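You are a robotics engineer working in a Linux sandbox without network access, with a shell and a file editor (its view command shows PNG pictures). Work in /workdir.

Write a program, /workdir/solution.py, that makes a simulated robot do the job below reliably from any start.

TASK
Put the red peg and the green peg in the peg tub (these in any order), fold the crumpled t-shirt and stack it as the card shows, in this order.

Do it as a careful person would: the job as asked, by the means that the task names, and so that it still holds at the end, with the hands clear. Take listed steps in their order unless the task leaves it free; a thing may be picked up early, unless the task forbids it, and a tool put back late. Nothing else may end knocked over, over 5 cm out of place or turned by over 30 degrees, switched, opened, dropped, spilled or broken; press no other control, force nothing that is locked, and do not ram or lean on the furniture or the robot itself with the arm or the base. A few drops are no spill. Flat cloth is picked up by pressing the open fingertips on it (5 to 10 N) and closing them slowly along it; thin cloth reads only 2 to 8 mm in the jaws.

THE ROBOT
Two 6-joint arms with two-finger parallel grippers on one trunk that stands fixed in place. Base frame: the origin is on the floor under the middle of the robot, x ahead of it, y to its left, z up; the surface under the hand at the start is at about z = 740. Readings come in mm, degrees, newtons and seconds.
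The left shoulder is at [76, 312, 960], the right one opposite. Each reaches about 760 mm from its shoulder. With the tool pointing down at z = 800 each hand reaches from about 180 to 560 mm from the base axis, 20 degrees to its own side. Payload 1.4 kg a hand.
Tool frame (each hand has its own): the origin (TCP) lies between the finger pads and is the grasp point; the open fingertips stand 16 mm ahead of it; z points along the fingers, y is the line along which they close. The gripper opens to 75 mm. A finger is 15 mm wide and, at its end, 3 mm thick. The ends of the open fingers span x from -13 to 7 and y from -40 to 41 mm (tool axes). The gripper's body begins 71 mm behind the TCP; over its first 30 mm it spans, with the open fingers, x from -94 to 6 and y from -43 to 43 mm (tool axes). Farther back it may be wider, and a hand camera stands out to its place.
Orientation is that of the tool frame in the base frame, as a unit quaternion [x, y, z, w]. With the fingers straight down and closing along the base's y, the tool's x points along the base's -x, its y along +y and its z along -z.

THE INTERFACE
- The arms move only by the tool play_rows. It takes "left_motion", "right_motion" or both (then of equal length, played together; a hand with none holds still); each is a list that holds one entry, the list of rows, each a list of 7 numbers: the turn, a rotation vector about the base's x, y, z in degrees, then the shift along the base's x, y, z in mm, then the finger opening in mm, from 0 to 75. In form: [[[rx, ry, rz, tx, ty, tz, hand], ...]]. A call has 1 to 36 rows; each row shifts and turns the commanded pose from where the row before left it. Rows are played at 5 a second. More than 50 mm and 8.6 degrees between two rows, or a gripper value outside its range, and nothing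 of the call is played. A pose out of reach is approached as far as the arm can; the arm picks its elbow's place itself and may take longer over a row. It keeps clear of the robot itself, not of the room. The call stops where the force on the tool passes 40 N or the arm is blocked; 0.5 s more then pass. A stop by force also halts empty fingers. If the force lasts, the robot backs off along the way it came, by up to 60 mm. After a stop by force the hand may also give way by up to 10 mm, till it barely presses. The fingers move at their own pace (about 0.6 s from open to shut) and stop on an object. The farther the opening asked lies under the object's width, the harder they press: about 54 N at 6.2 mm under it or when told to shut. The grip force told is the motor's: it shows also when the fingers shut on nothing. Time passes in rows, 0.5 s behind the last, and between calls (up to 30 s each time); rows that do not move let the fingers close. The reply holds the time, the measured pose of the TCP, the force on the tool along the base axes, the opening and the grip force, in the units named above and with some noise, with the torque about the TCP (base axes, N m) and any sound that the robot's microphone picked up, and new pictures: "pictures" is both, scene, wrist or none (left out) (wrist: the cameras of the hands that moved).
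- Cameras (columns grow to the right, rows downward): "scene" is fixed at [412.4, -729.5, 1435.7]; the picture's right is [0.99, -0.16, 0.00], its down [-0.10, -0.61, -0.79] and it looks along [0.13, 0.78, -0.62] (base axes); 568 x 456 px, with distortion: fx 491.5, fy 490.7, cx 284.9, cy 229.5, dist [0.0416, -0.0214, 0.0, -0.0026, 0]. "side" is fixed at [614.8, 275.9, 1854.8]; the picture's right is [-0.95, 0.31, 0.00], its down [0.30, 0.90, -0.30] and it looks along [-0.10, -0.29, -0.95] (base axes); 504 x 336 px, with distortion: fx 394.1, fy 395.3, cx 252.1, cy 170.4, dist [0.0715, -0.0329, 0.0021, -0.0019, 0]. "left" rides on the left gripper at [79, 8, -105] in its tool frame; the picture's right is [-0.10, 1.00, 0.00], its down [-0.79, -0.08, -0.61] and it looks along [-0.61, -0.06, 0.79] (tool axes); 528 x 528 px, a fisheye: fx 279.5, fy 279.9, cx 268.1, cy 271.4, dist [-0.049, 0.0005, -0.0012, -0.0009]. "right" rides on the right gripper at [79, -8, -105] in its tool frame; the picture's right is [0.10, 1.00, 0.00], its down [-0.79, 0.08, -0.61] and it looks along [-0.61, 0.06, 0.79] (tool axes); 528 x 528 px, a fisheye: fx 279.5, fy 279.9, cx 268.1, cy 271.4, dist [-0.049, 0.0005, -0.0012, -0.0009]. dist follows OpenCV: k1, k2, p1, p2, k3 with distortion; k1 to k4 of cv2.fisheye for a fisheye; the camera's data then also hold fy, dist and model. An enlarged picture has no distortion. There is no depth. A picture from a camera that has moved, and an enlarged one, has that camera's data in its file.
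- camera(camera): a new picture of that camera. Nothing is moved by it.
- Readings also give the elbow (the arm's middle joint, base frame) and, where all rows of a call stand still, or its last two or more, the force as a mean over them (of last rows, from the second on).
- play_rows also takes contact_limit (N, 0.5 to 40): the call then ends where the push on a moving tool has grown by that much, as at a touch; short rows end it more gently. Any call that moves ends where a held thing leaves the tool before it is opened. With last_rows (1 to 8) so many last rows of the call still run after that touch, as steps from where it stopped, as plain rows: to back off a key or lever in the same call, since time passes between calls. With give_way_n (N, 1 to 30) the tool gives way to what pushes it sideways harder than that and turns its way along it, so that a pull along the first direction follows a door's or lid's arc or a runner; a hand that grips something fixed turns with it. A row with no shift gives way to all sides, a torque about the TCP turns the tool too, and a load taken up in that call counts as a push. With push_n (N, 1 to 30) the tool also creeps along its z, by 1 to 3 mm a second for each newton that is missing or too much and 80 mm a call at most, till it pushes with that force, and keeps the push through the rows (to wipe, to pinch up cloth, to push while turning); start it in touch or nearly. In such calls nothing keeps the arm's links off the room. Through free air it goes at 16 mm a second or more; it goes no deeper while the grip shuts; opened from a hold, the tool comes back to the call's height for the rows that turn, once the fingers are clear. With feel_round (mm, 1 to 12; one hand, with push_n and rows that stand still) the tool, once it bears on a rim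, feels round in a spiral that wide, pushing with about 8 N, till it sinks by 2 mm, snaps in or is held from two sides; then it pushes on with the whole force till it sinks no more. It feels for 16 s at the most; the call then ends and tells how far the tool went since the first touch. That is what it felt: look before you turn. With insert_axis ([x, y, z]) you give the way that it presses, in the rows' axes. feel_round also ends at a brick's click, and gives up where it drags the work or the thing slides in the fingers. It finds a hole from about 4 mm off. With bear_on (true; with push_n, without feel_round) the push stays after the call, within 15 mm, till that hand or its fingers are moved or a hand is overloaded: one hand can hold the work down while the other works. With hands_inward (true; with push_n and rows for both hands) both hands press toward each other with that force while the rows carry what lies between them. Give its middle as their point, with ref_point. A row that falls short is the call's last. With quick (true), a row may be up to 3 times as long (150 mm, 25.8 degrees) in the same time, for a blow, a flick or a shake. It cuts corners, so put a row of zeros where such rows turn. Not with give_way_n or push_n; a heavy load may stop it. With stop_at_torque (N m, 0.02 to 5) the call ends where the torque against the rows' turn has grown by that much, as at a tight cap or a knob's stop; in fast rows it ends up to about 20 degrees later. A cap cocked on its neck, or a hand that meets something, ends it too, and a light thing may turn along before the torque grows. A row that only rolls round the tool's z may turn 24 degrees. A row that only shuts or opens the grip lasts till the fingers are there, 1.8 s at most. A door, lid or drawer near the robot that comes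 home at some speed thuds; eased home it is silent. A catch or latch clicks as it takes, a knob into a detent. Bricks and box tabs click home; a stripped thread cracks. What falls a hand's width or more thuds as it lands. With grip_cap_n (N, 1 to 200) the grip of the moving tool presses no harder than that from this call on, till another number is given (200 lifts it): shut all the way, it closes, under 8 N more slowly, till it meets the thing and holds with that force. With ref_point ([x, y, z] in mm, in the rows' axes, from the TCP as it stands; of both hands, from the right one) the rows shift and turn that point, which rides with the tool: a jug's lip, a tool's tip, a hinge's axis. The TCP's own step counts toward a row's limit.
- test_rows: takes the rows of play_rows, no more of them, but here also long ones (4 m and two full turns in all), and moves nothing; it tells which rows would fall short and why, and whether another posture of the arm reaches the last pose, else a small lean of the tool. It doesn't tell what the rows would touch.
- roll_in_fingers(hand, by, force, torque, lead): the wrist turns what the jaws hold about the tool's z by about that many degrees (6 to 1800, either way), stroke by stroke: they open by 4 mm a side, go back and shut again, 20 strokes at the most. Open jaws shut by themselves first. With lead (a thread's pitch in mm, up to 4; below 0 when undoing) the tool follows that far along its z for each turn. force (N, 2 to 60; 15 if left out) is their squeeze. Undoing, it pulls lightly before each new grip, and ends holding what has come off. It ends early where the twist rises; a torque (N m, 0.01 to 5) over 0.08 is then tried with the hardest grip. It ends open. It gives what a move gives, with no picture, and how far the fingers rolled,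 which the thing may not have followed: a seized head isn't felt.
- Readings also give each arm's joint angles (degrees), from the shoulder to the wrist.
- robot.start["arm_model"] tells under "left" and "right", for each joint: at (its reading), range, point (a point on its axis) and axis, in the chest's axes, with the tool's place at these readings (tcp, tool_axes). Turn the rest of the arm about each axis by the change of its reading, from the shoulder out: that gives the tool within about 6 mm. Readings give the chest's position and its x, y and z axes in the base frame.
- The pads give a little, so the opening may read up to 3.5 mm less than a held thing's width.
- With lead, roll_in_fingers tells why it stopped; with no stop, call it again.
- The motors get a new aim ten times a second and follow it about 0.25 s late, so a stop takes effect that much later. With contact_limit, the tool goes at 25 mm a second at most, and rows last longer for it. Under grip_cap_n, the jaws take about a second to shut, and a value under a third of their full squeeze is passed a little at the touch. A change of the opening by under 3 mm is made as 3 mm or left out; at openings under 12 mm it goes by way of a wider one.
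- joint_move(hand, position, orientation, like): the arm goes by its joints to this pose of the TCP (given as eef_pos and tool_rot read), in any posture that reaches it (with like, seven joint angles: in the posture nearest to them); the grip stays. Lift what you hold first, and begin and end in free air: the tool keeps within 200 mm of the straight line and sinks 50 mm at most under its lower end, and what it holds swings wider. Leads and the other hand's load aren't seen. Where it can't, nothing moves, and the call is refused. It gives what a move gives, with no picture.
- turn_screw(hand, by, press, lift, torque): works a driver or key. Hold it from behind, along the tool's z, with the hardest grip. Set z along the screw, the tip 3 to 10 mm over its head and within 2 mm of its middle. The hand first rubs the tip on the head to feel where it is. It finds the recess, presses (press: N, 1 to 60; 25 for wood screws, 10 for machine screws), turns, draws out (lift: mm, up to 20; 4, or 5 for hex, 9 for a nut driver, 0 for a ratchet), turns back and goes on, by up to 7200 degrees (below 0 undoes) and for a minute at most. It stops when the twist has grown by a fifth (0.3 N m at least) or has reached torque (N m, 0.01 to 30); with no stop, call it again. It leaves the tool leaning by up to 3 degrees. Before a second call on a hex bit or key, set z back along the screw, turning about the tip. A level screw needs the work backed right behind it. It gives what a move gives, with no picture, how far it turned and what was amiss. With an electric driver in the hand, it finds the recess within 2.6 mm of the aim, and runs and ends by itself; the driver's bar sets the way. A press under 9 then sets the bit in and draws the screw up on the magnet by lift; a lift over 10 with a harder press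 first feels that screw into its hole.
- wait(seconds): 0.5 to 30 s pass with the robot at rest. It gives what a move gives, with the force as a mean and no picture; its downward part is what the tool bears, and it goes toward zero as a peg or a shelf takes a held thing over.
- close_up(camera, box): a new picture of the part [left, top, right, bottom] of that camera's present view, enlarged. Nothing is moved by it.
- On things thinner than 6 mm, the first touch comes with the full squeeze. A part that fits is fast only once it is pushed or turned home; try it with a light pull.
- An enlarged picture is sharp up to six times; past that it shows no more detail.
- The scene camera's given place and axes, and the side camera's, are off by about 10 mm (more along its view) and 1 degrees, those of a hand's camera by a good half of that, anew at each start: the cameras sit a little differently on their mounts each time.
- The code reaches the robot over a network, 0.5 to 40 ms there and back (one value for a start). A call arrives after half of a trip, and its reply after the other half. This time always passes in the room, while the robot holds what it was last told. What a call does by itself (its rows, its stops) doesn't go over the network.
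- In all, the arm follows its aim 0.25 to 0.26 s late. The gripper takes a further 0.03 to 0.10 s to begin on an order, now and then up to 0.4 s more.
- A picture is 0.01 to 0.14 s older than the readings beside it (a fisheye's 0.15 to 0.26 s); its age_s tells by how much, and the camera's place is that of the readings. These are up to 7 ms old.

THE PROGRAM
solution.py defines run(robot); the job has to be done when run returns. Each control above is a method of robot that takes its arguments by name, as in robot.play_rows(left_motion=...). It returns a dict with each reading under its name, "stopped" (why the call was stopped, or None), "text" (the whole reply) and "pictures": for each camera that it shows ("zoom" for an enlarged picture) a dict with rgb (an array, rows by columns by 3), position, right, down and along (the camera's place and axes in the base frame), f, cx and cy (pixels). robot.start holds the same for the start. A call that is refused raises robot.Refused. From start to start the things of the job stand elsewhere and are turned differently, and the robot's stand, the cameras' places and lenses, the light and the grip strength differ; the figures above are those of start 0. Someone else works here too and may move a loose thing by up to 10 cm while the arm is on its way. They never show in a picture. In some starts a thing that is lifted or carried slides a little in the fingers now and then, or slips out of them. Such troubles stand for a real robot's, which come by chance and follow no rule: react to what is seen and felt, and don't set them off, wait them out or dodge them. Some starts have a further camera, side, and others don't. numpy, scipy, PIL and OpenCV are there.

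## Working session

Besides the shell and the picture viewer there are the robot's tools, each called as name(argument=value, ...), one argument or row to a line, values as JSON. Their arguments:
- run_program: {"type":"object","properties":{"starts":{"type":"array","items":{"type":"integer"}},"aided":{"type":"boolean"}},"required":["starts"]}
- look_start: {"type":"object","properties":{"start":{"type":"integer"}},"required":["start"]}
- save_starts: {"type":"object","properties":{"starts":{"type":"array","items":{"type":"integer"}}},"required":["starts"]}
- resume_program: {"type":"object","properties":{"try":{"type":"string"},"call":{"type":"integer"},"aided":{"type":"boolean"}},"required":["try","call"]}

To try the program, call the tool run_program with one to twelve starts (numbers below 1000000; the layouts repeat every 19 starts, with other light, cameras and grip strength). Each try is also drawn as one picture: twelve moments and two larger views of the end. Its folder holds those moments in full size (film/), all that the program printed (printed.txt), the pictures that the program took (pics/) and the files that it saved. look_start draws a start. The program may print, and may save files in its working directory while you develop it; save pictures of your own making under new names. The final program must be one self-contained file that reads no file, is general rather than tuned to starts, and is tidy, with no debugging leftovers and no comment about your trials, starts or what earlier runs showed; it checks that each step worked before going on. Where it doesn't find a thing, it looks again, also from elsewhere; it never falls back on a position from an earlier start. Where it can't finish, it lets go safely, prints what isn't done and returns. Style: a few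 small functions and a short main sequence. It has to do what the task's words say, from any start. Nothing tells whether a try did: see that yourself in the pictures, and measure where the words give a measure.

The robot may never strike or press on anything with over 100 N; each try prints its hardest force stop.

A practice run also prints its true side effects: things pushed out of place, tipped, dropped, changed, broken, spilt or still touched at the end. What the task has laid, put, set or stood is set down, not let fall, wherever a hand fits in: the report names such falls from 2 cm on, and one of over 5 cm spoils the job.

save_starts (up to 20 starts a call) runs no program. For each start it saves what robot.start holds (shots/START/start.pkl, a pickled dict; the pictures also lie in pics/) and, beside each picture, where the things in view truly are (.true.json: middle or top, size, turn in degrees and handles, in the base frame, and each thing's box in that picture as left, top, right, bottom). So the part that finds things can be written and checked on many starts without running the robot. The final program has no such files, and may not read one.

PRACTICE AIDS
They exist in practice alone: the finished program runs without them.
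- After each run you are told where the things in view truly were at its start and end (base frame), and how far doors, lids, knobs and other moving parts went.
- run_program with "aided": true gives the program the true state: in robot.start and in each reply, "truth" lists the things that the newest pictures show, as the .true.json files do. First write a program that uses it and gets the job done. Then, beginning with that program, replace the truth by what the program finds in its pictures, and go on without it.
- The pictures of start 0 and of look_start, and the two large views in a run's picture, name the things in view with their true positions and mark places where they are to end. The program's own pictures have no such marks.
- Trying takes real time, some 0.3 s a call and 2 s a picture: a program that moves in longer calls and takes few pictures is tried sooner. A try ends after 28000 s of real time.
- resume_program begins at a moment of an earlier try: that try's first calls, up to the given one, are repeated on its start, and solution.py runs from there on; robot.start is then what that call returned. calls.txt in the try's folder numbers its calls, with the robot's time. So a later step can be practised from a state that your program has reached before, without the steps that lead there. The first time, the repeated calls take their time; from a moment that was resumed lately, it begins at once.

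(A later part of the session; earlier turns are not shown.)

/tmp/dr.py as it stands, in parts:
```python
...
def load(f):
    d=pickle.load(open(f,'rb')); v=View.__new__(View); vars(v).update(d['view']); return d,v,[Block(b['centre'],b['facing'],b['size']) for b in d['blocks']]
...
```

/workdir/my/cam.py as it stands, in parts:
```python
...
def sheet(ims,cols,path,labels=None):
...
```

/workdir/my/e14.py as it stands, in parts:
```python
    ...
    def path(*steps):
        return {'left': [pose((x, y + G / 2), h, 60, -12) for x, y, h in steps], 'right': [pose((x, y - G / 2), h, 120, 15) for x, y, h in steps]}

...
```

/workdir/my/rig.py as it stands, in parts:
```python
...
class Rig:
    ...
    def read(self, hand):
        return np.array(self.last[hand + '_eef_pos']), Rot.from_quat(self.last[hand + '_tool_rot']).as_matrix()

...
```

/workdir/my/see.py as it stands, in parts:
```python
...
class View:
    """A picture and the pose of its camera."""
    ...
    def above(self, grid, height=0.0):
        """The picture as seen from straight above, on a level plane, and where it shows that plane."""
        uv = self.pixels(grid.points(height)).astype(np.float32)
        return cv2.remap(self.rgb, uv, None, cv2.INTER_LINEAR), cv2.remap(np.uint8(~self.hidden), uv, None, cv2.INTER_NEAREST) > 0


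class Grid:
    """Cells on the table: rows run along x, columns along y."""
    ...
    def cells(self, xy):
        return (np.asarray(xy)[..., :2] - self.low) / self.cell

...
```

run_program(
  starts=[1,2,5,6,7,10,13,14,15,16,17,18],
  aided=true,
)

```text
start 1: the program ran to its end; ended at 266 s after 171 calls; force stops 0; side effects: none; picture: runs/051_start1/film.png
truly, at the start (base frame, mm): red peg middle [544.0, 384.0, 747.0], turned 161.0 degrees; peg tub top [602.0, 241.0, 744.0], turned -93.0 degrees; green peg middle [524.0, 64.0, 747.0], turned -139.0 degrees; yellow t-shirt middle [431.0, -85.0, 768.0], its own corners (two of the hem, then the upper outer ends) [[399.0, -131.0, 741.0], [363.0, -20.0, 742.0], [358.0, -26.0, 742.0], [472.0, -118.0, 741.0]], the middle of its top edge [497.0, -49.0, 745.0], 19% lying open; folded yellow t-shirt middle [289.0, 263.0, 771.0], turned -81.0 degrees; folded yellow t-shirt middle [303.0, 264.0, 750.0], turned -83.0 degrees
truly, at the end (base frame, mm): red peg middle [601.0, 254.0, 751.0], turned -73.0 degrees; peg tub top [602.0, 241.0, 744.0], turned -93.0 degrees; green peg middle [589.0, 233.0, 751.0], turned 102.0 degrees; yellow t-shirt middle [290.0, 274.0, 792.0], its own corners (two of the hem, then the upper outer ends) [[359.0, 349.0, 785.0], [376.0, 208.0, 789.0], [338.0, 292.0, 785.0], [316.0, 255.0, 797.0]], the middle of its top edge [402.0, 305.0, 764.0], 32% lying open; folded yellow t-shirt middle [289.0, 264.0, 771.0], turned -81.0 degrees; folded yellow t-shirt middle [303.0, 264.0, 750.0], turned -83.0 degrees; peg tub middle [602.0, 241.0, 762.0], turned -93.0 degrees
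[] True

start 2: the program ran to its end; ended at 408 s after 241 calls; force stops 0; side effects: none; picture: runs/051_start2/film.png
truly, at the start (base frame, mm): red peg middle [480.0, 167.0, 747.0], turned -90.0 degrees; peg tub top [523.0, 34.0, 744.0], turned -121.0 degrees; green peg middle [539.0, 221.0, 747.0], turned -96.0 degrees; yellow t-shirt middle [417.0, -168.0, 768.0], its own corners (two of the hem, then the upper outer ends) [[378.0, -209.0, 741.0], [358.0, -96.0, 742.0], [352.0, -100.0, 742.0], [452.0, -206.0, 741.0]], the middle of its top edge [487.0, -141.0, 745.0], 19% lying open; folded yellow t-shirt middle [280.0, 123.0, 771.0], turned -87.0 degrees; folded yellow t-shirt middle [293.0, 118.0, 750.0], turned -90.0 degrees; peg tub middle [523.0, 34.0, 762.0], turned -121.0 degrees
truly, at the end (base frame, mm): red peg middle [539.0, 50.0, 751.0], turned 77.0 degrees; peg tub top [524.0, 37.0, 744.0], turned -121.0 degrees; green peg middle [514.0, 29.0, 751.0], turned 72.0 degrees; yellow t-shirt middle [319.0, -351.0, 755.0], its own corners (two of the hem, then the upper outer ends) [[380.0, -125.0, 742.0], [320.0, -238.0, 741.0], [403.0, -522.0, 747.0], [314.0, -464.0, 758.0]], the middle of its top edge [279.0, -501.0, 751.0], 39% lying open; folded yellow t-shirt middle [280.0, 123.0, 771.0], turned -87.0 degrees; folded yellow t-shirt middle [293.0, 118.0, 750.0], turned -90.0 degrees; peg tub middle [524.0, 37.0, 762.0], turned -121.0 degrees
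[] None

start 5: the program ran to its end; ended at 262 s after 175 calls; force stops 0; side effects: none; picture: runs/051_start5/film.png
truly, at the start (base frame, mm): red peg middle [478.0, 160.0, 747.0], turned -53.0 degrees; peg tub top [659.0, 115.0, 744.0], turned -81.0 degrees; green peg middle [555.0, -94.0, 747.0], turned 26.0 degrees; yellow t-shirt middle [395.0, -221.0, 768.0], its own corners (two of the hem, then the upper outer ends) [[379.0, -275.0, 741.0], [310.0, -182.0, 742.0], [306.0, -189.0, 742.0], [444.0, -239.0, 741.0]], the middle of its top edge [445.0, -165.0, 745.0], 19% lying open; folded yellow t-shirt middle [283.0, 70.0, 771.0], turned -85.0 degrees; folded yellow t-shirt middle [296.0, 66.0, 750.0], turned -88.0 degrees
truly, at the end (base frame, mm): red peg middle [663.0, 137.0, 751.0], turned -32.0 degrees; peg tub top [660.0, 115.0, 744.0], turned -81.0 degrees; green peg middle [668.0, 98.0, 751.0], turned -50.0 degrees; yellow t-shirt middle [278.0, 72.0, 794.0], its own corners (two of the hem, then the upper outer ends) [[361.0, 120.0, 788.0], [380.0, 19.0, 784.0], [317.0, 134.0, 796.0], [271.0, 49.0, 794.0]], the middle of its top edge [382.0, 70.0, 783.0], 28% lying open; folded yellow t-shirt middle [283.0, 70.0, 771.0], turned -85.0 degrees; folded yellow t-shirt middle [296.0, 66.0, 750.0], turned -88.0 degrees
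[] True

start 6: the program ran to its end; ended at 408 s after 263 calls; force stops 1, the hardest at 40 N; side effects: none; picture: runs/051_start6/film.png
truly, at the start (base frame, mm): red peg middle [491.0, 198.0, 747.0], turned -164.0 degrees; peg tub top [558.0, 88.0, 744.0], turned -90.0 degrees; green peg middle [468.0, -95.0, 747.0], turned -135.0 degrees; yellow t-shirt middle [350.0, -276.0, 768.0], its own corners (two of the hem, then the upper outer ends) [[327.0, -327.0, 741.0], [270.0, -227.0, 742.0], [266.0, -233.0, 742.0], [396.0, -300.0, 741.0]], the middle of its top edge [406.0, -227.0, 745.0], 19% lying open; folded yellow t-shirt middle [287.0, 130.0, 771.0], turned -89.0 degrees; folded yellow t-shirt middle [298.0, 123.0, 750.0], turned -91.0 degrees; peg tub middle [558.0, 88.0, 762.0], turned -90.0 degrees
truly, at the end (base frame, mm): red peg middle [554.0, 105.0, 751.0], turned -94.0 degrees; peg tub top [558.0, 88.0, 744.0], turned -90.0 degrees; green peg middle [555.0, 93.0, 766.0], turned 84.0 degrees; yellow t-shirt middle [334.0, -347.0, 754.0], its own corners (two of the hem, then the upper outer ends) [[352.0, -529.0, 744.0], [381.0, -492.0, 742.0], [459.0, -305.0, 750.0], [318.0, -240.0, 755.0]], the middle of its top edge [365.0, -234.0, 767.0], 43% lying open; folded yellow t-shirt middle [287.0, 130.0, 771.0], turned -89.0 degrees; folded yellow t-shirt middle [298.0, 123.0, 750.0], turned -91.0 degrees; peg tub middle [558.0, 88.0, 762.0], turned -90.0 degrees
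[] None

start 7: the program ran to its end; ended at 419 s after 260 calls; force stops 0; side effects: none; picture: runs/051_start7/film.png
truly, at the start (base frame, mm): red peg middle [656.0, 147.0, 747.0], turned -7.0 degrees; peg tub top [588.0, -114.0, 744.0], turned -103.0 degrees; green peg middle [392.0, -62.0, 747.0], turned -124.0 degrees; yellow t-shirt middle [483.0, -253.0, 768.0], its own corners (two of the hem, then the upper outer ends) [[471.0, -308.0, 741.0], [395.0, -222.0, 742.0], [392.0, -229.0, 742.0], [533.0, -267.0, 741.0]], the middle of its top edge [528.0, -193.0, 745.0], 19% lying open; peg tub middle [588.0, -114.0, 762.0], turned -103.0 degrees; folded yellow t-shirt middle [339.0, 109.0, 771.0], turned -86.0 degrees; folded yellow t-shirt middle [352.0, 104.0, 750.0], turned -89.0 degrees
truly, at the end (base frame, mm): red peg middle [584.0, -92.0, 751.0], turned -56.0 degrees; peg tub top [584.0, -117.0, 744.0], turned -106.0 degrees; green peg middle [575.0, -138.0, 751.0], turned 109.0 degrees; yellow t-shirt middle [364.0, -418.0, 747.0], its own corners (two of the hem, then the upper outer ends) [[262.0, -165.0, 742.0], [508.0, -247.0, 746.0], [517.0, -582.0, 747.0], [385.0, -459.0, 741.0]], the middle of its top edge [275.0, -614.0, 750.0], 74% lying open; folded yellow t-shirt middle [339.0, 109.0, 771.0], turned -86.0 degrees; folded yellow t-shirt middle [352.0, 104.0, 750.0], turned -89.0 degrees
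[] None

start 10: the program ran to its end; ended at 240 s after 159 calls; force stops 0; side effects: none; picture: runs/051_start10/film.png
truly, at the start (base frame, mm): red peg middle [519.0, 255.0, 747.0], turned 139.0 degrees; peg tub top [606.0, -23.0, 744.0], turned -90.0 degrees; green peg middle [508.0, 20.0, 747.0], turned -102.0 degrees; yellow t-shirt middle [498.0, -250.0, 768.0], its own corners (two of the hem, then the upper outer ends) [[475.0, -301.0, 741.0], [420.0, -199.0, 742.0], [415.0, -206.0, 742.0], [544.0, -275.0, 741.0]], the middle of its top edge [556.0, -202.0, 745.0], 19% lying open; folded yellow t-shirt middle [336.0, 64.0, 771.0], turned -90.0 degrees; folded yellow t-shirt middle [347.0, 55.0, 750.0], turned -92.0 degrees; peg tub middle [606.0, -23.0, 762.0], turned -90.0 degrees
truly, at the end (base frame, mm): red peg middle [598.0, -3.0, 751.0], turned 117.0 degrees; peg tub top [606.0, -23.0, 744.0], turned -90.0 degrees; green peg middle [619.0, -43.0, 751.0], turned -130.0 degrees; yellow t-shirt middle [314.0, 59.0, 794.0], its own corners (two of the hem, then the upper outer ends) [[377.0, 82.0, 789.0], [394.0, -7.0, 787.0], [350.0, 129.0, 804.0], [329.0, 42.0, 795.0]], the middle of its top edge [430.0, 33.0, 783.0], 28% lying open; folded yellow t-shirt middle [336.0, 64.0, 771.0], turned -90.0 degrees; folded yellow t-shirt middle [347.0, 55.0, 750.0], turned -92.0 degrees
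[] True

start 13: the program ran to its end; ended at 257 s after 171 calls; force stops 0; side effects: none; picture: runs/051_start13/film.png
truly, at the start (base frame, mm): red peg middle [458.0, 167.0, 747.0], turned -80.0 degrees; peg tub top [564.0, 155.0, 744.0], turned -69.0 degrees; green peg middle [591.0, -87.0, 747.0], turned 108.0 degrees; yellow t-shirt middle [398.0, -207.0, 768.0], its own corners (two of the hem, then the upper outer ends) [[356.0, -245.0, 741.0], [347.0, -129.0, 742.0], [340.0, -133.0, 742.0], [430.0, -249.0, 741.0]], the middle of its top edge [471.0, -187.0, 745.0], 19% lying open; folded yellow t-shirt middle [278.0, 148.0, 771.0], turned -89.0 degrees; folded yellow t-shirt middle [289.0, 140.0, 750.0], turned -92.0 degrees; peg tub middle [564.0, 155.0, 762.0], turned -69.0 degrees
truly, at the end (base frame, mm): red peg middle [557.0, 178.0, 751.0], turned -134.0 degrees; peg tub top [564.0, 155.0, 744.0], turned -69.0 degrees; green peg middle [577.0, 139.0, 751.0], turned -110.0 degrees; yellow t-shirt middle [275.0, 153.0, 794.0], its own corners (two of the hem, then the upper outer ends) [[350.0, 196.0, 784.0], [348.0, 92.0, 788.0], [314.0, 217.0, 802.0], [296.0, 112.0, 795.0]], the middle of its top edge [398.0, 148.0, 771.0], 29% lying open; folded yellow t-shirt middle [278.0, 148.0, 771.0], turned -89.0 degrees; folded yellow t-shirt middle [289.0, 140.0, 750.0], turned -92.0 degrees; peg tub middle [564.0, 155.0, 762.0], turned -69.0 degrees
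[] True

start 14: the program ran to its end; ended at 263 s after 179 calls; force stops 0; side effects: none; picture: runs/051_start14/film.png
truly, at the start (base frame, mm): red peg middle [543.0, 275.0, 747.0], turned -105.0 degrees; peg tub top [651.0, 265.0, 744.0], turned -113.0 degrees; green peg middle [620.0, 32.0, 747.0], turned 142.0 degrees; yellow t-shirt middle [484.0, -160.0, 768.0], its own corners (two of the hem, then the upper outer ends) [[450.0, -205.0, 741.0], [418.0, -94.0, 742.0], [412.0, -99.0, 742.0], [524.0, -194.0, 741.0]], the middle of its top edge [551.0, -126.0, 745.0], 19% lying open; folded yellow t-shirt middle [336.0, 216.0, 771.0], turned -89.0 degrees; folded yellow t-shirt middle [347.0, 208.0, 750.0], turned -91.0 degrees
truly, at the end (base frame, mm): red peg middle [656.0, 287.0, 751.0], turned -166.0 degrees; peg tub top [651.0, 265.0, 744.0], turned -113.0 degrees; green peg middle [648.0, 246.0, 751.0], turned -157.0 degrees; yellow t-shirt middle [346.0, 228.0, 793.0], its own corners (two of the hem, then the upper outer ends) [[397.0, 321.0, 774.0], [404.0, 185.0, 789.0], [372.0, 271.0, 797.0], [377.0, 205.0, 794.0]], the middle of its top edge [457.0, 217.0, 755.0], 29% lying open; folded yellow t-shirt middle [336.0, 216.0, 771.0], turned -89.0 degrees; folded yellow t-shirt middle [347.0, 208.0, 750.0], turned -91.0 degrees
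[] True

start 15: the program ran to its end; ended at 420 s after 257 calls; force stops 0; side effects: none; picture: runs/051_start15/film.png
truly, at the start (base frame, mm): red peg middle [566.0, 199.0, 747.0], turned -28.0 degrees; peg tub top [617.0, 52.0, 744.0], turned -87.0 degrees; green peg middle [383.0, -14.0, 747.0], turned 146.0 degrees; yellow t-shirt middle [438.0, -199.0, 768.0], its own corners (two of the hem, then the upper outer ends) [[401.0, -241.0, 741.0], [377.0, -128.0, 742.0], [371.0, -133.0, 742.0], [475.0, -236.0, 741.0]], the middle of its top edge [507.0, -170.0, 745.0], 19% lying open; folded yellow t-shirt middle [295.0, 176.0, 771.0], turned -98.0 degrees; folded yellow t-shirt middle [304.0, 161.0, 750.0], turned -101.0 degrees; peg tub middle [617.0, 52.0, 762.0], turned -87.0 degrees
truly, at the end (base frame, mm): red peg middle [614.0, 73.0, 751.0], turned -50.0 degrees; peg tub top [617.0, 52.0, 744.0], turned -87.0 degrees; green peg middle [619.0, 29.0, 751.0], turned 129.0 degrees; yellow t-shirt middle [357.0, -359.0, 752.0], its own corners (two of the hem, then the upper outer ends) [[317.0, -136.0, 742.0], [413.0, -298.0, 759.0], [346.0, -633.0, 747.0], [369.0, -171.0, 753.0]], the middle of its top edge [287.0, -395.0, 742.0], 41% lying open; folded yellow t-shirt middle [295.0, 176.0, 771.0], turned -98.0 degrees; folded yellow t-shirt middle [304.0, 161.0, 750.0], turned -101.0 degrees
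[] None

start 16: the program ran to its end; ended at 265 s after 172 calls; force stops 0; side effects: none; picture: runs/051_start16/film.png
truly, at the start (base frame, mm): red peg middle [516.0, 502.0, 747.0], turned -102.0 degrees; peg tub top [601.0, 369.0, 744.0], turned -85.0 degrees; green peg middle [550.0, 220.0, 747.0], turned -38.0 degrees; yellow t-shirt middle [496.0, 47.0, 768.0], its own corners (two of the hem, then the upper outer ends) [[495.0, -10.0, 741.0], [404.0, 62.0, 742.0], [402.0, 55.0, 742.0], [548.0, 42.0, 741.0]], the middle of its top edge [531.0, 113.0, 745.0], 19% lying open; folded yellow t-shirt middle [335.0, 381.0, 771.0], turned -87.0 degrees; folded yellow t-shirt middle [348.0, 375.0, 750.0], turned -89.0 degrees
truly, at the end (base frame, mm): red peg middle [601.0, 380.0, 751.0], turned -58.0 degrees; peg tub top [601.0, 369.0, 744.0], turned -85.0 degrees; green peg middle [621.0, 347.0, 762.0], turned 124.0 degrees; yellow t-shirt middle [321.0, 389.0, 794.0], its own corners (two of the hem, then the upper outer ends) [[398.0, 440.0, 786.0], [372.0, 310.0, 796.0], [356.0, 454.0, 790.0], [342.0, 377.0, 799.0]], the middle of its top edge [444.0, 391.0, 787.0], 32% lying open; folded yellow t-shirt middle [335.0, 381.0, 771.0], turned -87.0 degrees; folded yellow t-shirt middle [348.0, 375.0, 750.0], turned -89.0 degrees; peg tub middle [601.0, 369.0, 762.0], turned -85.0 degrees
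[] True

start 17: the program ran to its end; ended at 402 s after 247 calls; force stops 0; side effects: none; picture: runs/051_start17/film.png
truly, at the start (base frame, mm): red peg middle [552.0, 112.0, 747.0], turned -114.0 degrees; peg tub top [583.0, -26.0, 744.0], turned -28.0 degrees; green peg middle [567.0, 277.0, 747.0], turned 164.0 degrees; yellow t-shirt middle [463.0, -197.0, 768.0], its own corners (two of the hem, then the upper outer ends) [[438.0, -247.0, 741.0], [386.0, -144.0, 742.0], [382.0, -150.0, 742.0], [508.0, -224.0, 741.0]], the middle of its top edge [523.0, -152.0, 745.0], 19% lying open; folded yellow t-shirt middle [313.0, 180.0, 771.0], turned -88.0 degrees; peg tub middle [583.0, -26.0, 762.0], turned -28.0 degrees; folded yellow t-shirt middle [324.0, 173.0, 750.0], turned -91.0 degrees
truly, at the end (base frame, mm): red peg middle [567.0, -27.0, 751.0], turned 144.0 degrees; peg tub top [583.0, -26.0, 744.0], turned -28.0 degrees; green peg middle [604.0, -26.0, 751.0], turned 144.0 degrees; yellow t-shirt middle [375.0, -331.0, 746.0], its own corners (two of the hem, then the upper outer ends) [[362.0, -125.0, 751.0], [488.0, -117.0, 742.0], [576.0, -441.0, 748.0], [391.0, -407.0, 752.0]], the middle of its top edge [341.0, -516.0, 743.0], 68% lying open; folded yellow t-shirt middle [313.0, 180.0, 771.0], turned -88.0 degrees; folded yellow t-shirt middle [324.0, 173.0, 750.0], turned -91.0 degrees
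[] None

start 18: the program ran to its end; ended at 249 s after 169 calls; force stops 0; side effects: none; picture: runs/051_start18/film.png
truly, at the start (base frame, mm): red peg middle [522.0, 191.0, 747.0], turned 64.0 degrees; peg tub top [669.0, 175.0, 744.0], turned -83.0 degrees; green peg middle [620.0, -22.0, 747.0], turned -67.0 degrees; yellow t-shirt middle [403.0, -144.0, 768.0], its own corners (two of the hem, then the upper outer ends) [[401.0, -200.0, 741.0], [311.0, -127.0, 742.0], [309.0, -134.0, 742.0], [455.0, -149.0, 741.0]], the middle of its top edge [438.0, -77.0, 745.0], 19% lying open; folded yellow t-shirt middle [337.0, 170.0, 771.0], turned -91.0 degrees; folded yellow t-shirt middle [347.0, 161.0, 750.0], turned -93.0 degrees
truly, at the end (base frame, mm): red peg middle [678.0, 193.0, 751.0], turned -41.0 degrees; peg tub top [670.0, 175.0, 744.0], turned -83.0 degrees; green peg middle [675.0, 157.0, 751.0], turned -42.0 degrees; yellow t-shirt middle [347.0, 179.0, 794.0], its own corners (two of the hem, then the upper outer ends) [[410.0, 231.0, 786.0], [420.0, 152.0, 790.0], [392.0, 242.0, 802.0], [378.0, 138.0, 796.0]], the middle of its top edge [459.0, 170.0, 761.0], 28% lying open; folded yellow t-shirt middle [337.0, 170.0, 771.0], turned -91.0 degrees; folded yellow t-shirt middle [347.0, 161.0, 750.0], turned -93.0 degrees
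[] True
```

```bash
cd /workdir; for s in 2 6 7 15 17; do echo "== $s"; grep -E "^(fit|near|turn|straight|packet|## )" runs/051_start$s/log.txt | cut -c1-130 | grep -v "^##"; done
```

```text
== 2
fit None None 0.115 False 29580.0
fit None None 0.115 False 43248.0
fit None None 0.115 False 60256.0
fit diagonal [ 278.5 -391.1  -38. ] 0.031 True 90952.0
turn (array([ 248., -148.]), array([ 0.3, -1. ])) [ 497.6 -438. ] 388
fit flat [ 346.3 -320.2  -99.2] 0.036 False 103080.0
fit None None 0.115 False 51096.0
fit None None 0.115 False 81476.0
fit None None 0.115 True 47884.0
fit None None 0.115 True 84832.0
fit None None 0.115 False 55896.0
fit None None 0.115 False 77932.0
fit None None 0.115 True 67188.0
fit diagonal [ 292.9 -403.5  -43.6] 0.037 True 97840.0
turn (array([ 252., -156.]), array([ 0.6, -0.8])) [ 504.3 -469.6] 376
fit flat [ 354.5 -319.9  -98.7] 0.042 False 102168.0
== 6
fit None None 0.115 False 29780.0
fit None None 0.115 True 50824.0
fit None None 0.115 True 63808.0
fit None None 0.115 True 83364.0
fit None None 0.115 True 81348.0
fit diagonal [ 312.3 -386.5  -41.4] 0.034 True 108876.0
turn (array([ 258., -130.]), array([ 0.3, -1. ])) [ 524.8 -443.1] 382
fit flat [ 361.6 -327.1 -105.2] 0.017 False 112684.0
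near [[-103, -104, -104, -101, -97, -94, -87, -81, -74, -69], [158, 158, 160, 162, 163, 164, 208, 235, 249, 187]] [[-7, -7, 0, 2, 
straight 13.0 21.0
packet [399.5 -96.8] [ 388.9 -199.1 -101.5] 0.131 218 [[-119, -119, -116, -113, -108, -102, -94, -76], [100, 105, 104, 104, 104, 1
fit None None 0.115 False 50420.0
fit None None 0.115 True 52152.0
fit None None 0.115 False 64416.0
fit None None 0.115 True 60200.0
== 7
fit None None 0.115 False 31600.0
fit None None 0.115 False 48276.0
fit None None 0.115 True 61332.0
fit None None 0.115 False 80988.0
fit None None 0.115 True 60040.0
fit diagonal [ 272.6 -396.8  -44.9] 0.042 True 90860.0
turn (array([ 246., -140.]), array([ 0.4, -0.9])) [ 484.3 -469.7] 399
fit flat [ 359.9 -321.9  -96.3] 0.038 False 114056.0
fit None None 0.115 False 70600.0
fit diagonal [ 258.4 -385.6  -47.4] 0.044 False 88272.0
turn (array([ 246., -156.]), array([ 0.1, -1. ])) [ 468.8 -469.4] 397
fit flat [ 324.1 -319.6  -85.7] 0.039 False 100344.0
fit None None 0.115 False 61764.0
fit None None 0.115 False 66560.0
fit None None 0.115 False 66244.0
fit None None 0.115 False 58468.0
fit mirrored [ 318.9 -403.7   38.9] 0.039 False 104204.0
fit None None 0.115 False 49092.0
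== 15
fit None None 0.115 False 31460.0
fit None None 0.115 True 41228.0
fit None None 0.115 False 63784.0
fit None None 0.115 False 85692.0
fit None None 0.115 False 55736.0
fit yokeless [ 337.4 -375.   179. ] 0.048 False 112000.0
fit None None 0.115 False 69164.0
fit diagonal [ 282.6 -386.7  -43. ] 0.049 False 95448.0
turn (array([ 258., -132.]), array([ 0.3, -1. ])) [ 498.3 -453.6] 408
fit flat [ 315.2 -336.   -99.8] 0.020 False 102128.0
near [[-63, -66, -73, -71, -64, -63, -58, -55, -51, -43], [159, 161, 159, 158, 163, 168, 236, 265, 250, 184]] [[0, 60, -2, 0, 0, 0
fit None None 0.115 False 42116.0
fit diagonal [ 271.6 -368.5  -43.5] 0.050 False 95540.0
turn (array([ 210., -146.]), array([ 0.3, -1. ])) [ 486.5 -437.5] 412
fit flat [ 342.3 -333.3 -102.5] 0.038 False 101164.0
fit None None 0.115 False 55748.0
fit None None 0.115 False 83340.0
fit None None 0.115 True 50448.0
fit None None 0.115 True 87748.0
== 17
fit None None 0.115 False 30440.0
fit None None 0.115 False 41320.0
fit None None 0.115 True 53048.0
fit diagonal [ 259.9 -342.5  -31.3] 0.034 True 85448.0
turn (array([ 274., -134.]), array([-0.3, -0.9])) [ 481.9 -362.9] 314
fit flat [ 344.5 -272.3 -108. ] 0.036 False 104664.0
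fit None None 0.115 False 49004.0
fit diagonal [ 278.5 -382.3  -40.2] 0.038 False 91884.0
turn (array([ 244., -142.]), array([ 0.6, -0.8])) [ 492.5 -435. ] 373
fit flat [ 334.  -315.1  -92.5] 0.033 False 98488.0
fit None None 0.115 False 59088.0
fit None None 0.115 False 72700.0
fit None None 0.115 True 59760.0
fit yokeless [ 334.2 -377.8  182.4] 0.033 False 104752.0
fit None None 0.115 False 58536.0
fit diagonal [ 286.  -388.6  -41.2] 0.034 False 93388.0
turn (array([ 246., -142.]), array([ 0.5, -0.8])) [ 500.1 -445.6] 396
```

```bash
cd /workdir; H=52 G="(130,-150),(530,250)" ; for s in 1 5 10 13 14 16 18; do echo "== $s"; grep -E "^(fit|straight|packet|half|held|over|neat|pile|\[\{)" runs/051_start$s/log.txt | cut -c1-420; done; cat my/show.py; cat my/mont.py
```

```text
== 1
fit None None 0.115 False 30264.0
fit None None 0.115 False 47084.0
fit None None 0.115 False 51104.0
fit diagonal [ 325.4 -391.2  -39.8] 0.028 True 104672.0
fit flat [ 365.8 -312.4  -99.1] 0.012 False 113208.0
straight 18.0 10.0
half {'left': array([-75.3,  20.8]), 'right': array([89.5,  7.8])} [ 10.4 165.4] [ 365.8 -312.4  -99.1] [389.  -78.9 -97.5] 0.063 7 178
over [[-85.0, 139.0], [-522.0, -295.0]] sun [-29.8   4.3] 1852 waves [(array([-82.2,   2.4]), 4644, 90)]
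pile {'centre': array([282.9, 257.7]), 'facing': np.float64(10.551266177554538), 'size': array([212., 178.,  34.,   0.]), 'axes': array([[ 1. ,  0.2],
packet [404.4 -68.9] [ 393.  -179.   -95.7] 0.096 205 [[-105, -109, -108, -105, -100, -95, -94, -77], [101, 103, 101, 100, 98, 95, 86, 79]] [[104, 101, 99, 99, 100, 101], [317, 321, 316, 320, 330, 317]]
held [ -1.9 117.5] -3 99 319.53831487212005
over [[-106.0, 122.0], [-98.0, 112.0]] sun [10.7  1.5] 2044 waves [(array([-41.9,   9.6]), 4852, 92)]
over [[-107.0, 128.0], [-96.0, 118.0]] sun [14.6 13.7] 2064 waves [(array([-41.2,   9.9]), 5384, 95)]
neat (np.float64(23.76190528049284), np.float64(46.66237063609058))
[{'name': 'yellow t-shirt', 'centre': [290.0, 274.0, 792.0], 'corners': [[367.0, 391.0, 770.0], [179.0, 344.0, 789.0], [215.0, 150.0, 792.0], [431.0, 216.0, 777.0]], 'top_z': 813.0, 'own_corners': [[359.0, 349.0, 785.0], [376.0, 208.0, 789.0], [338.0, 292.0, 785.0], [316.0, 255.0, 797.0]], 'lies_open': 0.32, 'neck': [402.0, 305.0, 764.0]}] [{'name': 'folded yellow t-shirt', 'centre': [289.0, 264.0, 771.0], 'size': [1
== 5
fit None None 0.115 False 31332.0
fit None None 0.115 False 45736.0
fit None None 0.115 True 74172.0
fit diagonal [ 300.7 -392.8  -35.7] 0.033 True 100688.0
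fit flat [ 357.8 -337.   -96.9] 0.030 False 116732.0
straight 12.0 15.0
half {'left': array([-68.7,  10.2]), 'right': array([53.8,  8.8])} [ 40.1 182.1] [ 357.8 -337.   -96.9] [387.9 -96.7 -95.4] 0.100 5 181
over [[-34.0, 169.0], [-358.0, -132.0]] sun [-30.8   5.3] 1732 waves [(array([-83.3,   3.3]), 4844, 90)]
pile {'centre': array([280.8,  69.1]), 'facing': np.float64(5.212218760664632), 'size': array([212., 178.,  34.,   0.]), 'axes': array([[ 1. ,  0.1],
packet [385.8 -87.9] [ 380.  -188.5  -92.2] 0.171 207 [[-94, -102, -103, -102, -101, -100, -95, 19], [40, 109, 110, 105, 104, 99, 96, 71]] [[101, 102, 101, 107, 114, 119], [301, 308, 305, 315, 336, 317]]
held [  6.5 124.6] 2 104 319.84467519411646
over [[-108.0, 119.0], [-99.0, 106.0]] sun [-1.  -5.8] 1868 waves [(array([-53. , -15.9]), 5388, 94)]
over [[-109.0, 118.0], [-101.0, 109.0]] sun [-2.9 -3.9] 1804 waves [(array([-57. , -10.1]), 5684, 92)]
neat (np.float64(14.68682800566381), np.float64(27.397387986599178))
[{'name': 'yellow t-shirt', 'centre': [278.0, 72.0, 794.0], 'corners': [[361.0, 168.0, 790.0], [170.0, 152.0, 801.0], [202.0, -30.0, 798.0], [399.0, -10.0, 786.0]], 'top_z': 815.0, 'own_corners': [[361.0, 120.0, 788.0], [380.0, 19.0, 784.0], [317.0, 134.0, 796.0], [271.0, 49.0, 794.0]], 'lies_open': 0.28, 'neck': [382.0, 70.0, 783.0]}] [{'name': 'folded yellow t-shirt', 'centre': [283.0, 70.0, 771.0], 'size': [189.0,
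== 10
fit None None 0.115 False 31140.0
fit None None 0.115 False 48112.0
fit None None 0.115 True 61032.0
fit diagonal [ 282.  -371.3  -30. ] 0.035 True 96344.0
fit flat [ 369.3 -286.2  -93.1] 0.013 False 115744.0
straight 19.0 16.0
half {'left': array([-54.9,  15.9]), 'right': array([88.1, 10.8])} [ 18.  129.2] [ 369.3 -286.2  -93.1] [379.2 -81.4 -95.2] 0.098 -23 178
over [[-58.0, 121.0], [-328.0, -122.0]] sun [-29.    4.2] 1736 waves [(array([-81.1,   1.4]), 4828, 91)]
pile {'centre': array([332.5,  59.9]), 'facing': np.float64(-0.44991442736524206), 'size': array([212., 178.,  34.,   0.]), 'axes': array([[ 1., -0.],
packet [373.4 -68.7] [ 362.3 -182.2  -93.8] 0.164 181 [[-89, -93, -93, -91, -89, -83, -81, -47], [93, 95, 92, 89, 86, 86, 85, 84]] [[107, 107, 107, 103, 103, 107], [305, 319, 318, 312, 317, 326]]
held [  2.1 124.1] 0 104 317.70540529330935
over [[-113.0, 109.0], [-99.0, 92.0]] sun [-12.6 -21.7] 1628 waves [(array([-60.1, -28.4]), 4012, 92)]
over [[-123.0, 104.0], [-99.0, 94.0]] sun [-16.8 -19.8] 1796 waves [(array([-70.6, -17.9]), 5324, 88)]
neat (np.float64(13.02503509044704), np.float64(23.840139669609965))
[{'name': 'yellow t-shirt', 'centre': [314.0, 59.0, 794.0], 'corners': [[421.0, 138.0, 787.0], [222.0, 152.0, 792.0], [217.0, -34.0, 790.0], [433.0, -35.0, 787.0]], 'top_z': 821.0, 'own_corners': [[377.0, 82.0, 789.0], [394.0, -7.0, 787.0], [350.0, 129.0, 804.0], [329.0, 42.0, 795.0]], 'lies_open': 0.28, 'neck': [430.0, 33.0, 783.0]}] [{'name': 'folded yellow t-shirt', 'centre': [336.0, 64.0, 771.0], 'size': [189.0, 
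== 13
fit None None 0.115 False 29144.0
fit None None 0.115 False 38880.0
fit None None 0.115 False 59324.0
fit diagonal [ 322.6 -384.8  -38.4] 0.029 True 105404.0
fit flat [ 363.7 -320.9  -99. ] 0.022 False 109248.0
straight 22.0 23.0
half {'left': array([-64. ,  16.1]), 'right': array([84.3, 12.6])} [  9.9 174.3] [ 363.7 -320.9  -99. ] [363.9 -73.8 -95.5] 0.083 7 177
over [[-17.0, 170.0], [-407.0, -193.0]] sun [-31.5   4.5] 1756 waves [(array([-83.6,   3.6]), 4332, 89)]
pile {'centre': array([276.1, 147.2]), 'facing': np.float64(1.886379553545861), 'size': array([212., 178.,  34.,   0.]), 'axes': array([[ 1.,  0.],
packet [382.1 -62.1] [ 369.2 -178.5  -89.8] 0.129 185 [[-94, -96, -95, -91, -89, -85, -79, -61], [91, 97, 94, 92, 90, 82, 78, 74]] [[106, 102, 100, 98, 100, 102], [310, 324, 314, 318, 332, 318]]
held [  2.1 116.4] 0 100 318.67804165102456
over [[-102.0, 121.0], [-97.0, 94.0]] sun [ 10.1 -11.2] 1860 waves [(array([-41.2,  -2.8]), 4384, 91), (array([263.6, -20.2]), 668, 76)]
over [[-110.0, 122.0], [-90.0, 105.0]] sun [6.4 7. ] 1864 waves [(array([-47.7,   7. ]), 5056, 91), (array([263.9, -21.1]), 620, 71)]
neat (np.float64(10.756003536264348), np.float64(37.0553333639714))
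[{'name': 'yellow t-shirt', 'centre': [275.0, 153.0, 794.0], 'corners': [[392.0, 234.0, 778.0], [179.0, 235.0, 791.0], [175.0, 62.0, 795.0], [407.0, 84.0, 784.0]], 'top_z': 814.0, 'own_corners': [[350.0, 196.0, 784.0], [348.0, 92.0, 788.0], [314.0, 217.0, 802.0], [296.0, 112.0, 795.0]], 'lies_open': 0.29, 'neck': [398.0, 148.0, 771.0]}] [{'name': 'folded yellow t-shirt', 'centre': [278.0, 148.0, 771.0], 'size': [189.
== 14
fit None None 0.115 False 31332.0
fit None None 0.115 False 41980.0
fit None None 0.115 False 59392.0
fit diagonal [ 313.2 -399.4  -43.9] 0.033 True 107216.0
fit flat [ 378.7 -328.7  -99.4] 0.008 False 118464.0
straight 15.0 9.0
half {'left': array([-87.9,  14.7]), 'right': array([71.1,  8.7])} [ 11.3 176.9] [ 378.7 -328.7  -99.4] [390.  -90.7 -96.5] 0.071 6 180
over [[-66.0, 124.0], [-479.0, -255.0]] sun [-31.9   2.6] 1768 waves [(array([-83.3,   1.3]), 4264, 90)]
pile {'centre': array([337.1, 217. ]), 'facing': np.float64(1.5202440483927186), 'size': array([212., 178.,  34.,   0.]), 'axes': array([[ 1.,  0.],
packet [388.8 -80.2] [ 377.8 -182.   -94.6] 0.079 188 [[-98, -98, -96, -95, -91, -88, -86, -65], [96, 98, 96, 93, 91, 90, 84, 84]] [[104, 101, 99, 99, 98, 100], [313, 330, 322, 322, 331, 325]]
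held [  1.6 114.1] 0 99 324.50355892927433
over [[-99.0, 130.0], [-90.0, 101.0]] sun [21.2 -2.4] 1884 waves [(array([-31.9,   4.8]), 4784, 91)]
over [[-101.0, 134.0], [-86.0, 111.0]] sun [21.8 11.6] 1840 waves [(array([-31.8,  10.2]), 5108, 91)]
neat (np.float64(16.246763489455137), np.float64(53.04908818384452))
[{'name': 'yellow t-shirt', 'centre': [346.0, 228.0, 793.0], 'corners': [[448.0, 324.0, 760.0], [250.0, 300.0, 788.0], [248.0, 134.0, 792.0], [469.0, 147.0, 782.0]], 'top_z': 815.0, 'own_corners': [[397.0, 321.0, 774.0], [404.0, 185.0, 789.0], [372.0, 271.0, 797.0], [377.0, 205.0, 794.0]], 'lies_open': 0.29, 'neck': [457.0, 217.0, 755.0]}] [{'name': 'folded yellow t-shirt', 'centre': [336.0, 216.0, 771.0], 'size': [1
== 16
fit None None 0.115 False 34436.0
fit None None 0.115 False 47260.0
fit None None 0.115 True 67340.0
fit diagonal [ 275.8 -402.5  -46. ] 0.040 True 88664.0
fit flat [ 374.5 -322.   -99.9] 0.019 False 118788.0
straight 9.0 7.0
half {'left': array([-89.5,   8.4]), 'right': array([70.9,  2.1])} [ 13.5 163.8] [ 374.5 -322.   -99.9] [385.2 -92.7 -96.5] 0.096 7 180
over [[-84.0, 113.0], [-643.0, -408.0]] sun [-29.6   3.5] 1748 waves [(array([-82.1,   1.4]), 4584, 90)]
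pile {'centre': array([332.6, 380.3]), 'facing': np.float64(3.0809065331878225), 'size': array([212., 178.,  34.,   0.]), 'axes': array([[ 1. ,  0.1],
packet [384.  -82.7] [ 377.6 -185.9  -90.6] 0.094 200 [[-100, -100, -102, -101, -97, -97, -94, -58], [99, 105, 101, 98, 98, 98, 79, 75]] [[101, 101, 101, 100, 100, 100], [309, 327, 315, 319, 330, 320]]
held [  3. 122.] 1 101 320.72790182541104
over [[-110.0, 126.0], [-108.0, 97.0]] sun [ 8.2 -8.2] 1660 waves [(array([-39.7,  15.6]), 3112, 90)]
over [[-119.0, 125.0], [-102.0, 113.0]] sun [ 6.7 15.2] 1772 waves [(array([-46. ,  12.7]), 4820, 92)]
neat (np.float64(18.790808976741523), np.float64(39.72877857302285))
[{'name': 'yellow t-shirt', 'centre': [321.0, 389.0, 794.0], 'corners': [[431.0, 489.0, 780.0], [225.0, 476.0, 786.0], [230.0, 291.0, 795.0], [446.0, 321.0, 788.0]], 'top_z': 828.0, 'own_corners': [[398.0, 440.0, 786.0], [372.0, 310.0, 796.0], [356.0, 454.0, 790.0], [342.0, 377.0, 799.0]], 'lies_open': 0.32, 'neck': [444.0, 391.0, 787.0]}] [{'name': 'folded yellow t-shirt', 'centre': [335.0, 381.0, 771.0], 'size': [1
== 18
fit None None 0.115 False 32152.0
fit None None 0.115 True 52980.0
fit None None 0.115 True 57256.0
fit diagonal [ 310.8 -378.2  -35.6] 0.039 True 105304.0
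fit flat [ 378.3 -321.8  -99.7] 0.013 False 116028.0
straight 8.0 7.0
half {'left': array([-75.1,  16.3]), 'right': array([74. ,  9.3])} [  3.2 172.5] [ 378.3 -321.8  -99.7] [367.1 -90.2 -91.5] 0.068 -4 181
over [[-61.0, 117.0], [-434.0, -216.0]] sun [-30.2   4.8] 1760 waves [(array([-82.9,   3.4]), 4832, 89)]
pile {'centre': array([335. , 169.4]), 'facing': np.float64(-0.7666136022327188), 'size': array([212., 178.,  34.,   0.]), 'axes': array([[ 1., -0.],
packet [363.  -81.1] [ 363.5 -186.7  -92.3] 0.104 182 [[-99, -98, -95, -94, -95, -87, -80, -61], [88, 91, 86, 88, 89, 88, 87, 82]] [[99, 97, 98, 97, 100, 101], [309, 328, 317, 319, 330, 325]]
held [ -1.7 117.2] -4 97 322.33653634193206
over [[-96.0, 129.0], [-90.0, 102.0]] sun [18.1 -5.9] 1888 waves [(array([-35.2,  -2.4]), 5284, 94)]
over [[-99.0, 132.0], [-86.0, 107.0]] sun [17.1  3.4] 1948 waves [(array([-37.7,  -1.4]), 5664, 95)]
neat (np.float64(14.314667450524956), np.float64(47.23877051922584))
[{'name': 'yellow t-shirt', 'centre': [347.0, 179.0, 794.0], 'corners': [[446.0, 265.0, 768.0], [254.0, 265.0, 798.0], [262.0, 82.0, 798.0], [472.0, 98.0, 776.0]], 'top_z': 816.0, 'own_corners': [[410.0, 231.0, 786.0], [420.0, 152.0, 790.0], [392.0, 242.0, 802.0], [378.0, 138.0, 796.0]], 'lies_open': 0.28, 'neck': [459.0, 170.0, 761.0]}] [{'name': 'folded yellow t-shirt', 'centre': [337.0, 170.0, 771.0], 'size': [189
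import sys,glob,pickle
exec(''.join(open(f'/workdir/my/{n}.py').read() for n in ('kin','see')))
sys.path.insert(0,'/workdir/my'); import cam
def view_of(d):
    v=View.__new__(View); vars(v).update(d); return v
def draw(f,G,key='view',mask=True):
    d=pickle.load(open(f,'rb')); v=view_of(d[key]); im=v.above(G,float(__import__('os').environ.get('H',3)))[0]
    im=np.ascontiguousarray(im[::-1,::-1]); px=lambda q:tuple(np.int32(np.array(G.shape)-1-G.cells(q))[::-1].tolist())
    if d.get('truth'):
        t=d['truth']
        for n,q in zip(('H1','H2','S1','S2','N'),t['own_corners']+[t['neck']]):
            cv2.circle(im,px(q),2,(255,0,255),-1); cv2.putText(im,n,px(q),0,.4,(0,0,255),1)
    for line in d.get('lines',[]):
        cv2.polylines(im,[np.array([px(q) for q in line])],False,(0,255,255),1)
    for q in d.get('marks',[]): cv2.drawMarker(im,px(q),(255,255,255),0,8)
    return im
if __name__=='__main__':
    cell=float(sys.argv[1]); cols=int(sys.argv[2]); import os; G=Grid(*eval(os.environ.get("G","(140,-700),(700,160)")),cell)
    fs=[f for p in sys.argv[3:] for f in sorted(glob.glob(p))]
    fs=[f for f in fs if 'view' in pickle.load(open(f,'rb'))]
    cam.sheet([draw(f,G) for f in fs],cols,'/workdir/my/a.png',[f.split('start')[1].split('/')[0]+' '+f.split('/')[-1][1:-4] for f in fs])
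import sys,glob,json
from PIL import Image
# mont.py RUN : scene peeks (cropped) + last wrist picture
run=sys.argv[1]; box=eval(sys.argv[2]) if len(sys.argv)>2 else (150,130,414,358)
ps=sorted(glob.glob('/workdir/runs/%s/p[0-9]*.png'%run))
ims=[Image.open(p).crop(box).resize((462,400),Image.LANCZOS) for p in ps]
ims.append(Image.open(sorted(glob.glob('/workdir/runs/%s/pics/*_scene.png'%run))[-1]).crop(box).resize((462,400),Image.LANCZOS))
w=sorted(glob.glob('/workdir/runs/%s/pics/*_left.png'%run))
ims+=[Image.open(p).crop((140,0,404,228)).resize((462,400),Image.LANCZOS) for p in w[-3:]]
c=min(len(ims),4 if len(ims)!=5 and len(ims)!=6 else 3)
o=Image.new('RGB',(462*c,400*((len(ims)+c-1)//c)))
for i,m in enumerate(ims): o.paste(m,(462*(i%c),400*(i//c)))
o.save('/workdir/my/a.png')
```

```bash
cd /workdir; cat > my/pv.py <<'E'
"""pv.py RUN starts [n]: last n pile views in the pile's true frame with the pile's true outline"""
import sys,glob,pickle,re,os
exec(''.join(open(f'/workdir/my/{n}.py').read() for n in ('kin','see')))
sys.path.insert(0,'/workdir/my'); import cam, json
run=sys.argv[1]; ims=[]; names=[]; n=int(sys.argv[3]) if len(sys.argv)>3 else 1
for s in sys.argv[2].split(','):
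    fs=sorted(glob.glob(f'/workdir/runs/{run}_start{s}/k*_pile.pkl'))[-n:]
    for f in fs:
        d=pickle.load(open(f,'rb')); v=View.__new__(View); vars(v).update(d['view']); b=d['blocks'][0]
        c=b['centre']; G=Grid(c-170,c+170,0.85)
        im=np.ascontiguousarray(v.above(G,52)[0][::-1,::-1]); px=lambda q:tuple(np.int32(np.array(G.shape)-1-G.cells(np.array(q)[:2]))[::-1].tolist())
        box=[c+np.array(o)@b['axes'] for o in((118,95),(118,-95),(-111,-95),(-111,95))]
        cv2.polylines(im,[np.array([px(q) for q in box])],True,(0,0,255),1)
        if t:=d.get('truth'):
            cv2.polylines(im,[np.array([px(q) for q in t['corners']])],True,(255,0,255),1)
            for nm,q in zip(('H1','H2','S1','S2','N'),t['own_corners']+[t['neck']]):
                cv2.circle(im,px(q),2,(255,0,255),-1); cv2.putText(im,nm,px(q),0,.4,(0,0,255),1)
        ims.append(im[:400,:400]); names.append(s+' '+f.split('/')[-1][1:-4])
cam.sheet(ims,4,'/workdir/my/a.png',names)
E
python3 my/pv.py 051 1,5,10,13,14,16,18; python3 - <<'E'
import pickle,glob,sys
sys.path.insert(0,'/workdir/my')
E
grep -h "^\[{" runs/051_start13/log.txt | cut -c330-1500
```

```text
 771.0]}] [{'name': 'folded yellow t-shirt', 'centre': [278.0, 148.0, 771.0], 'size': [189.0, 229.0, 21.0], 'yaw': -89.0, 'tilt': 0, 'foot_top_z': [761.0, 782.0]}, {'name': 'folded yellow t-shirt', 'centre': [289.0, 140.0, 750.0], 'size': [189.0, 229.0, 21.0], 'yaw': -92.0, 'tilt': 0, 'foot_top_z': [738.0, 762.0]}]
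```

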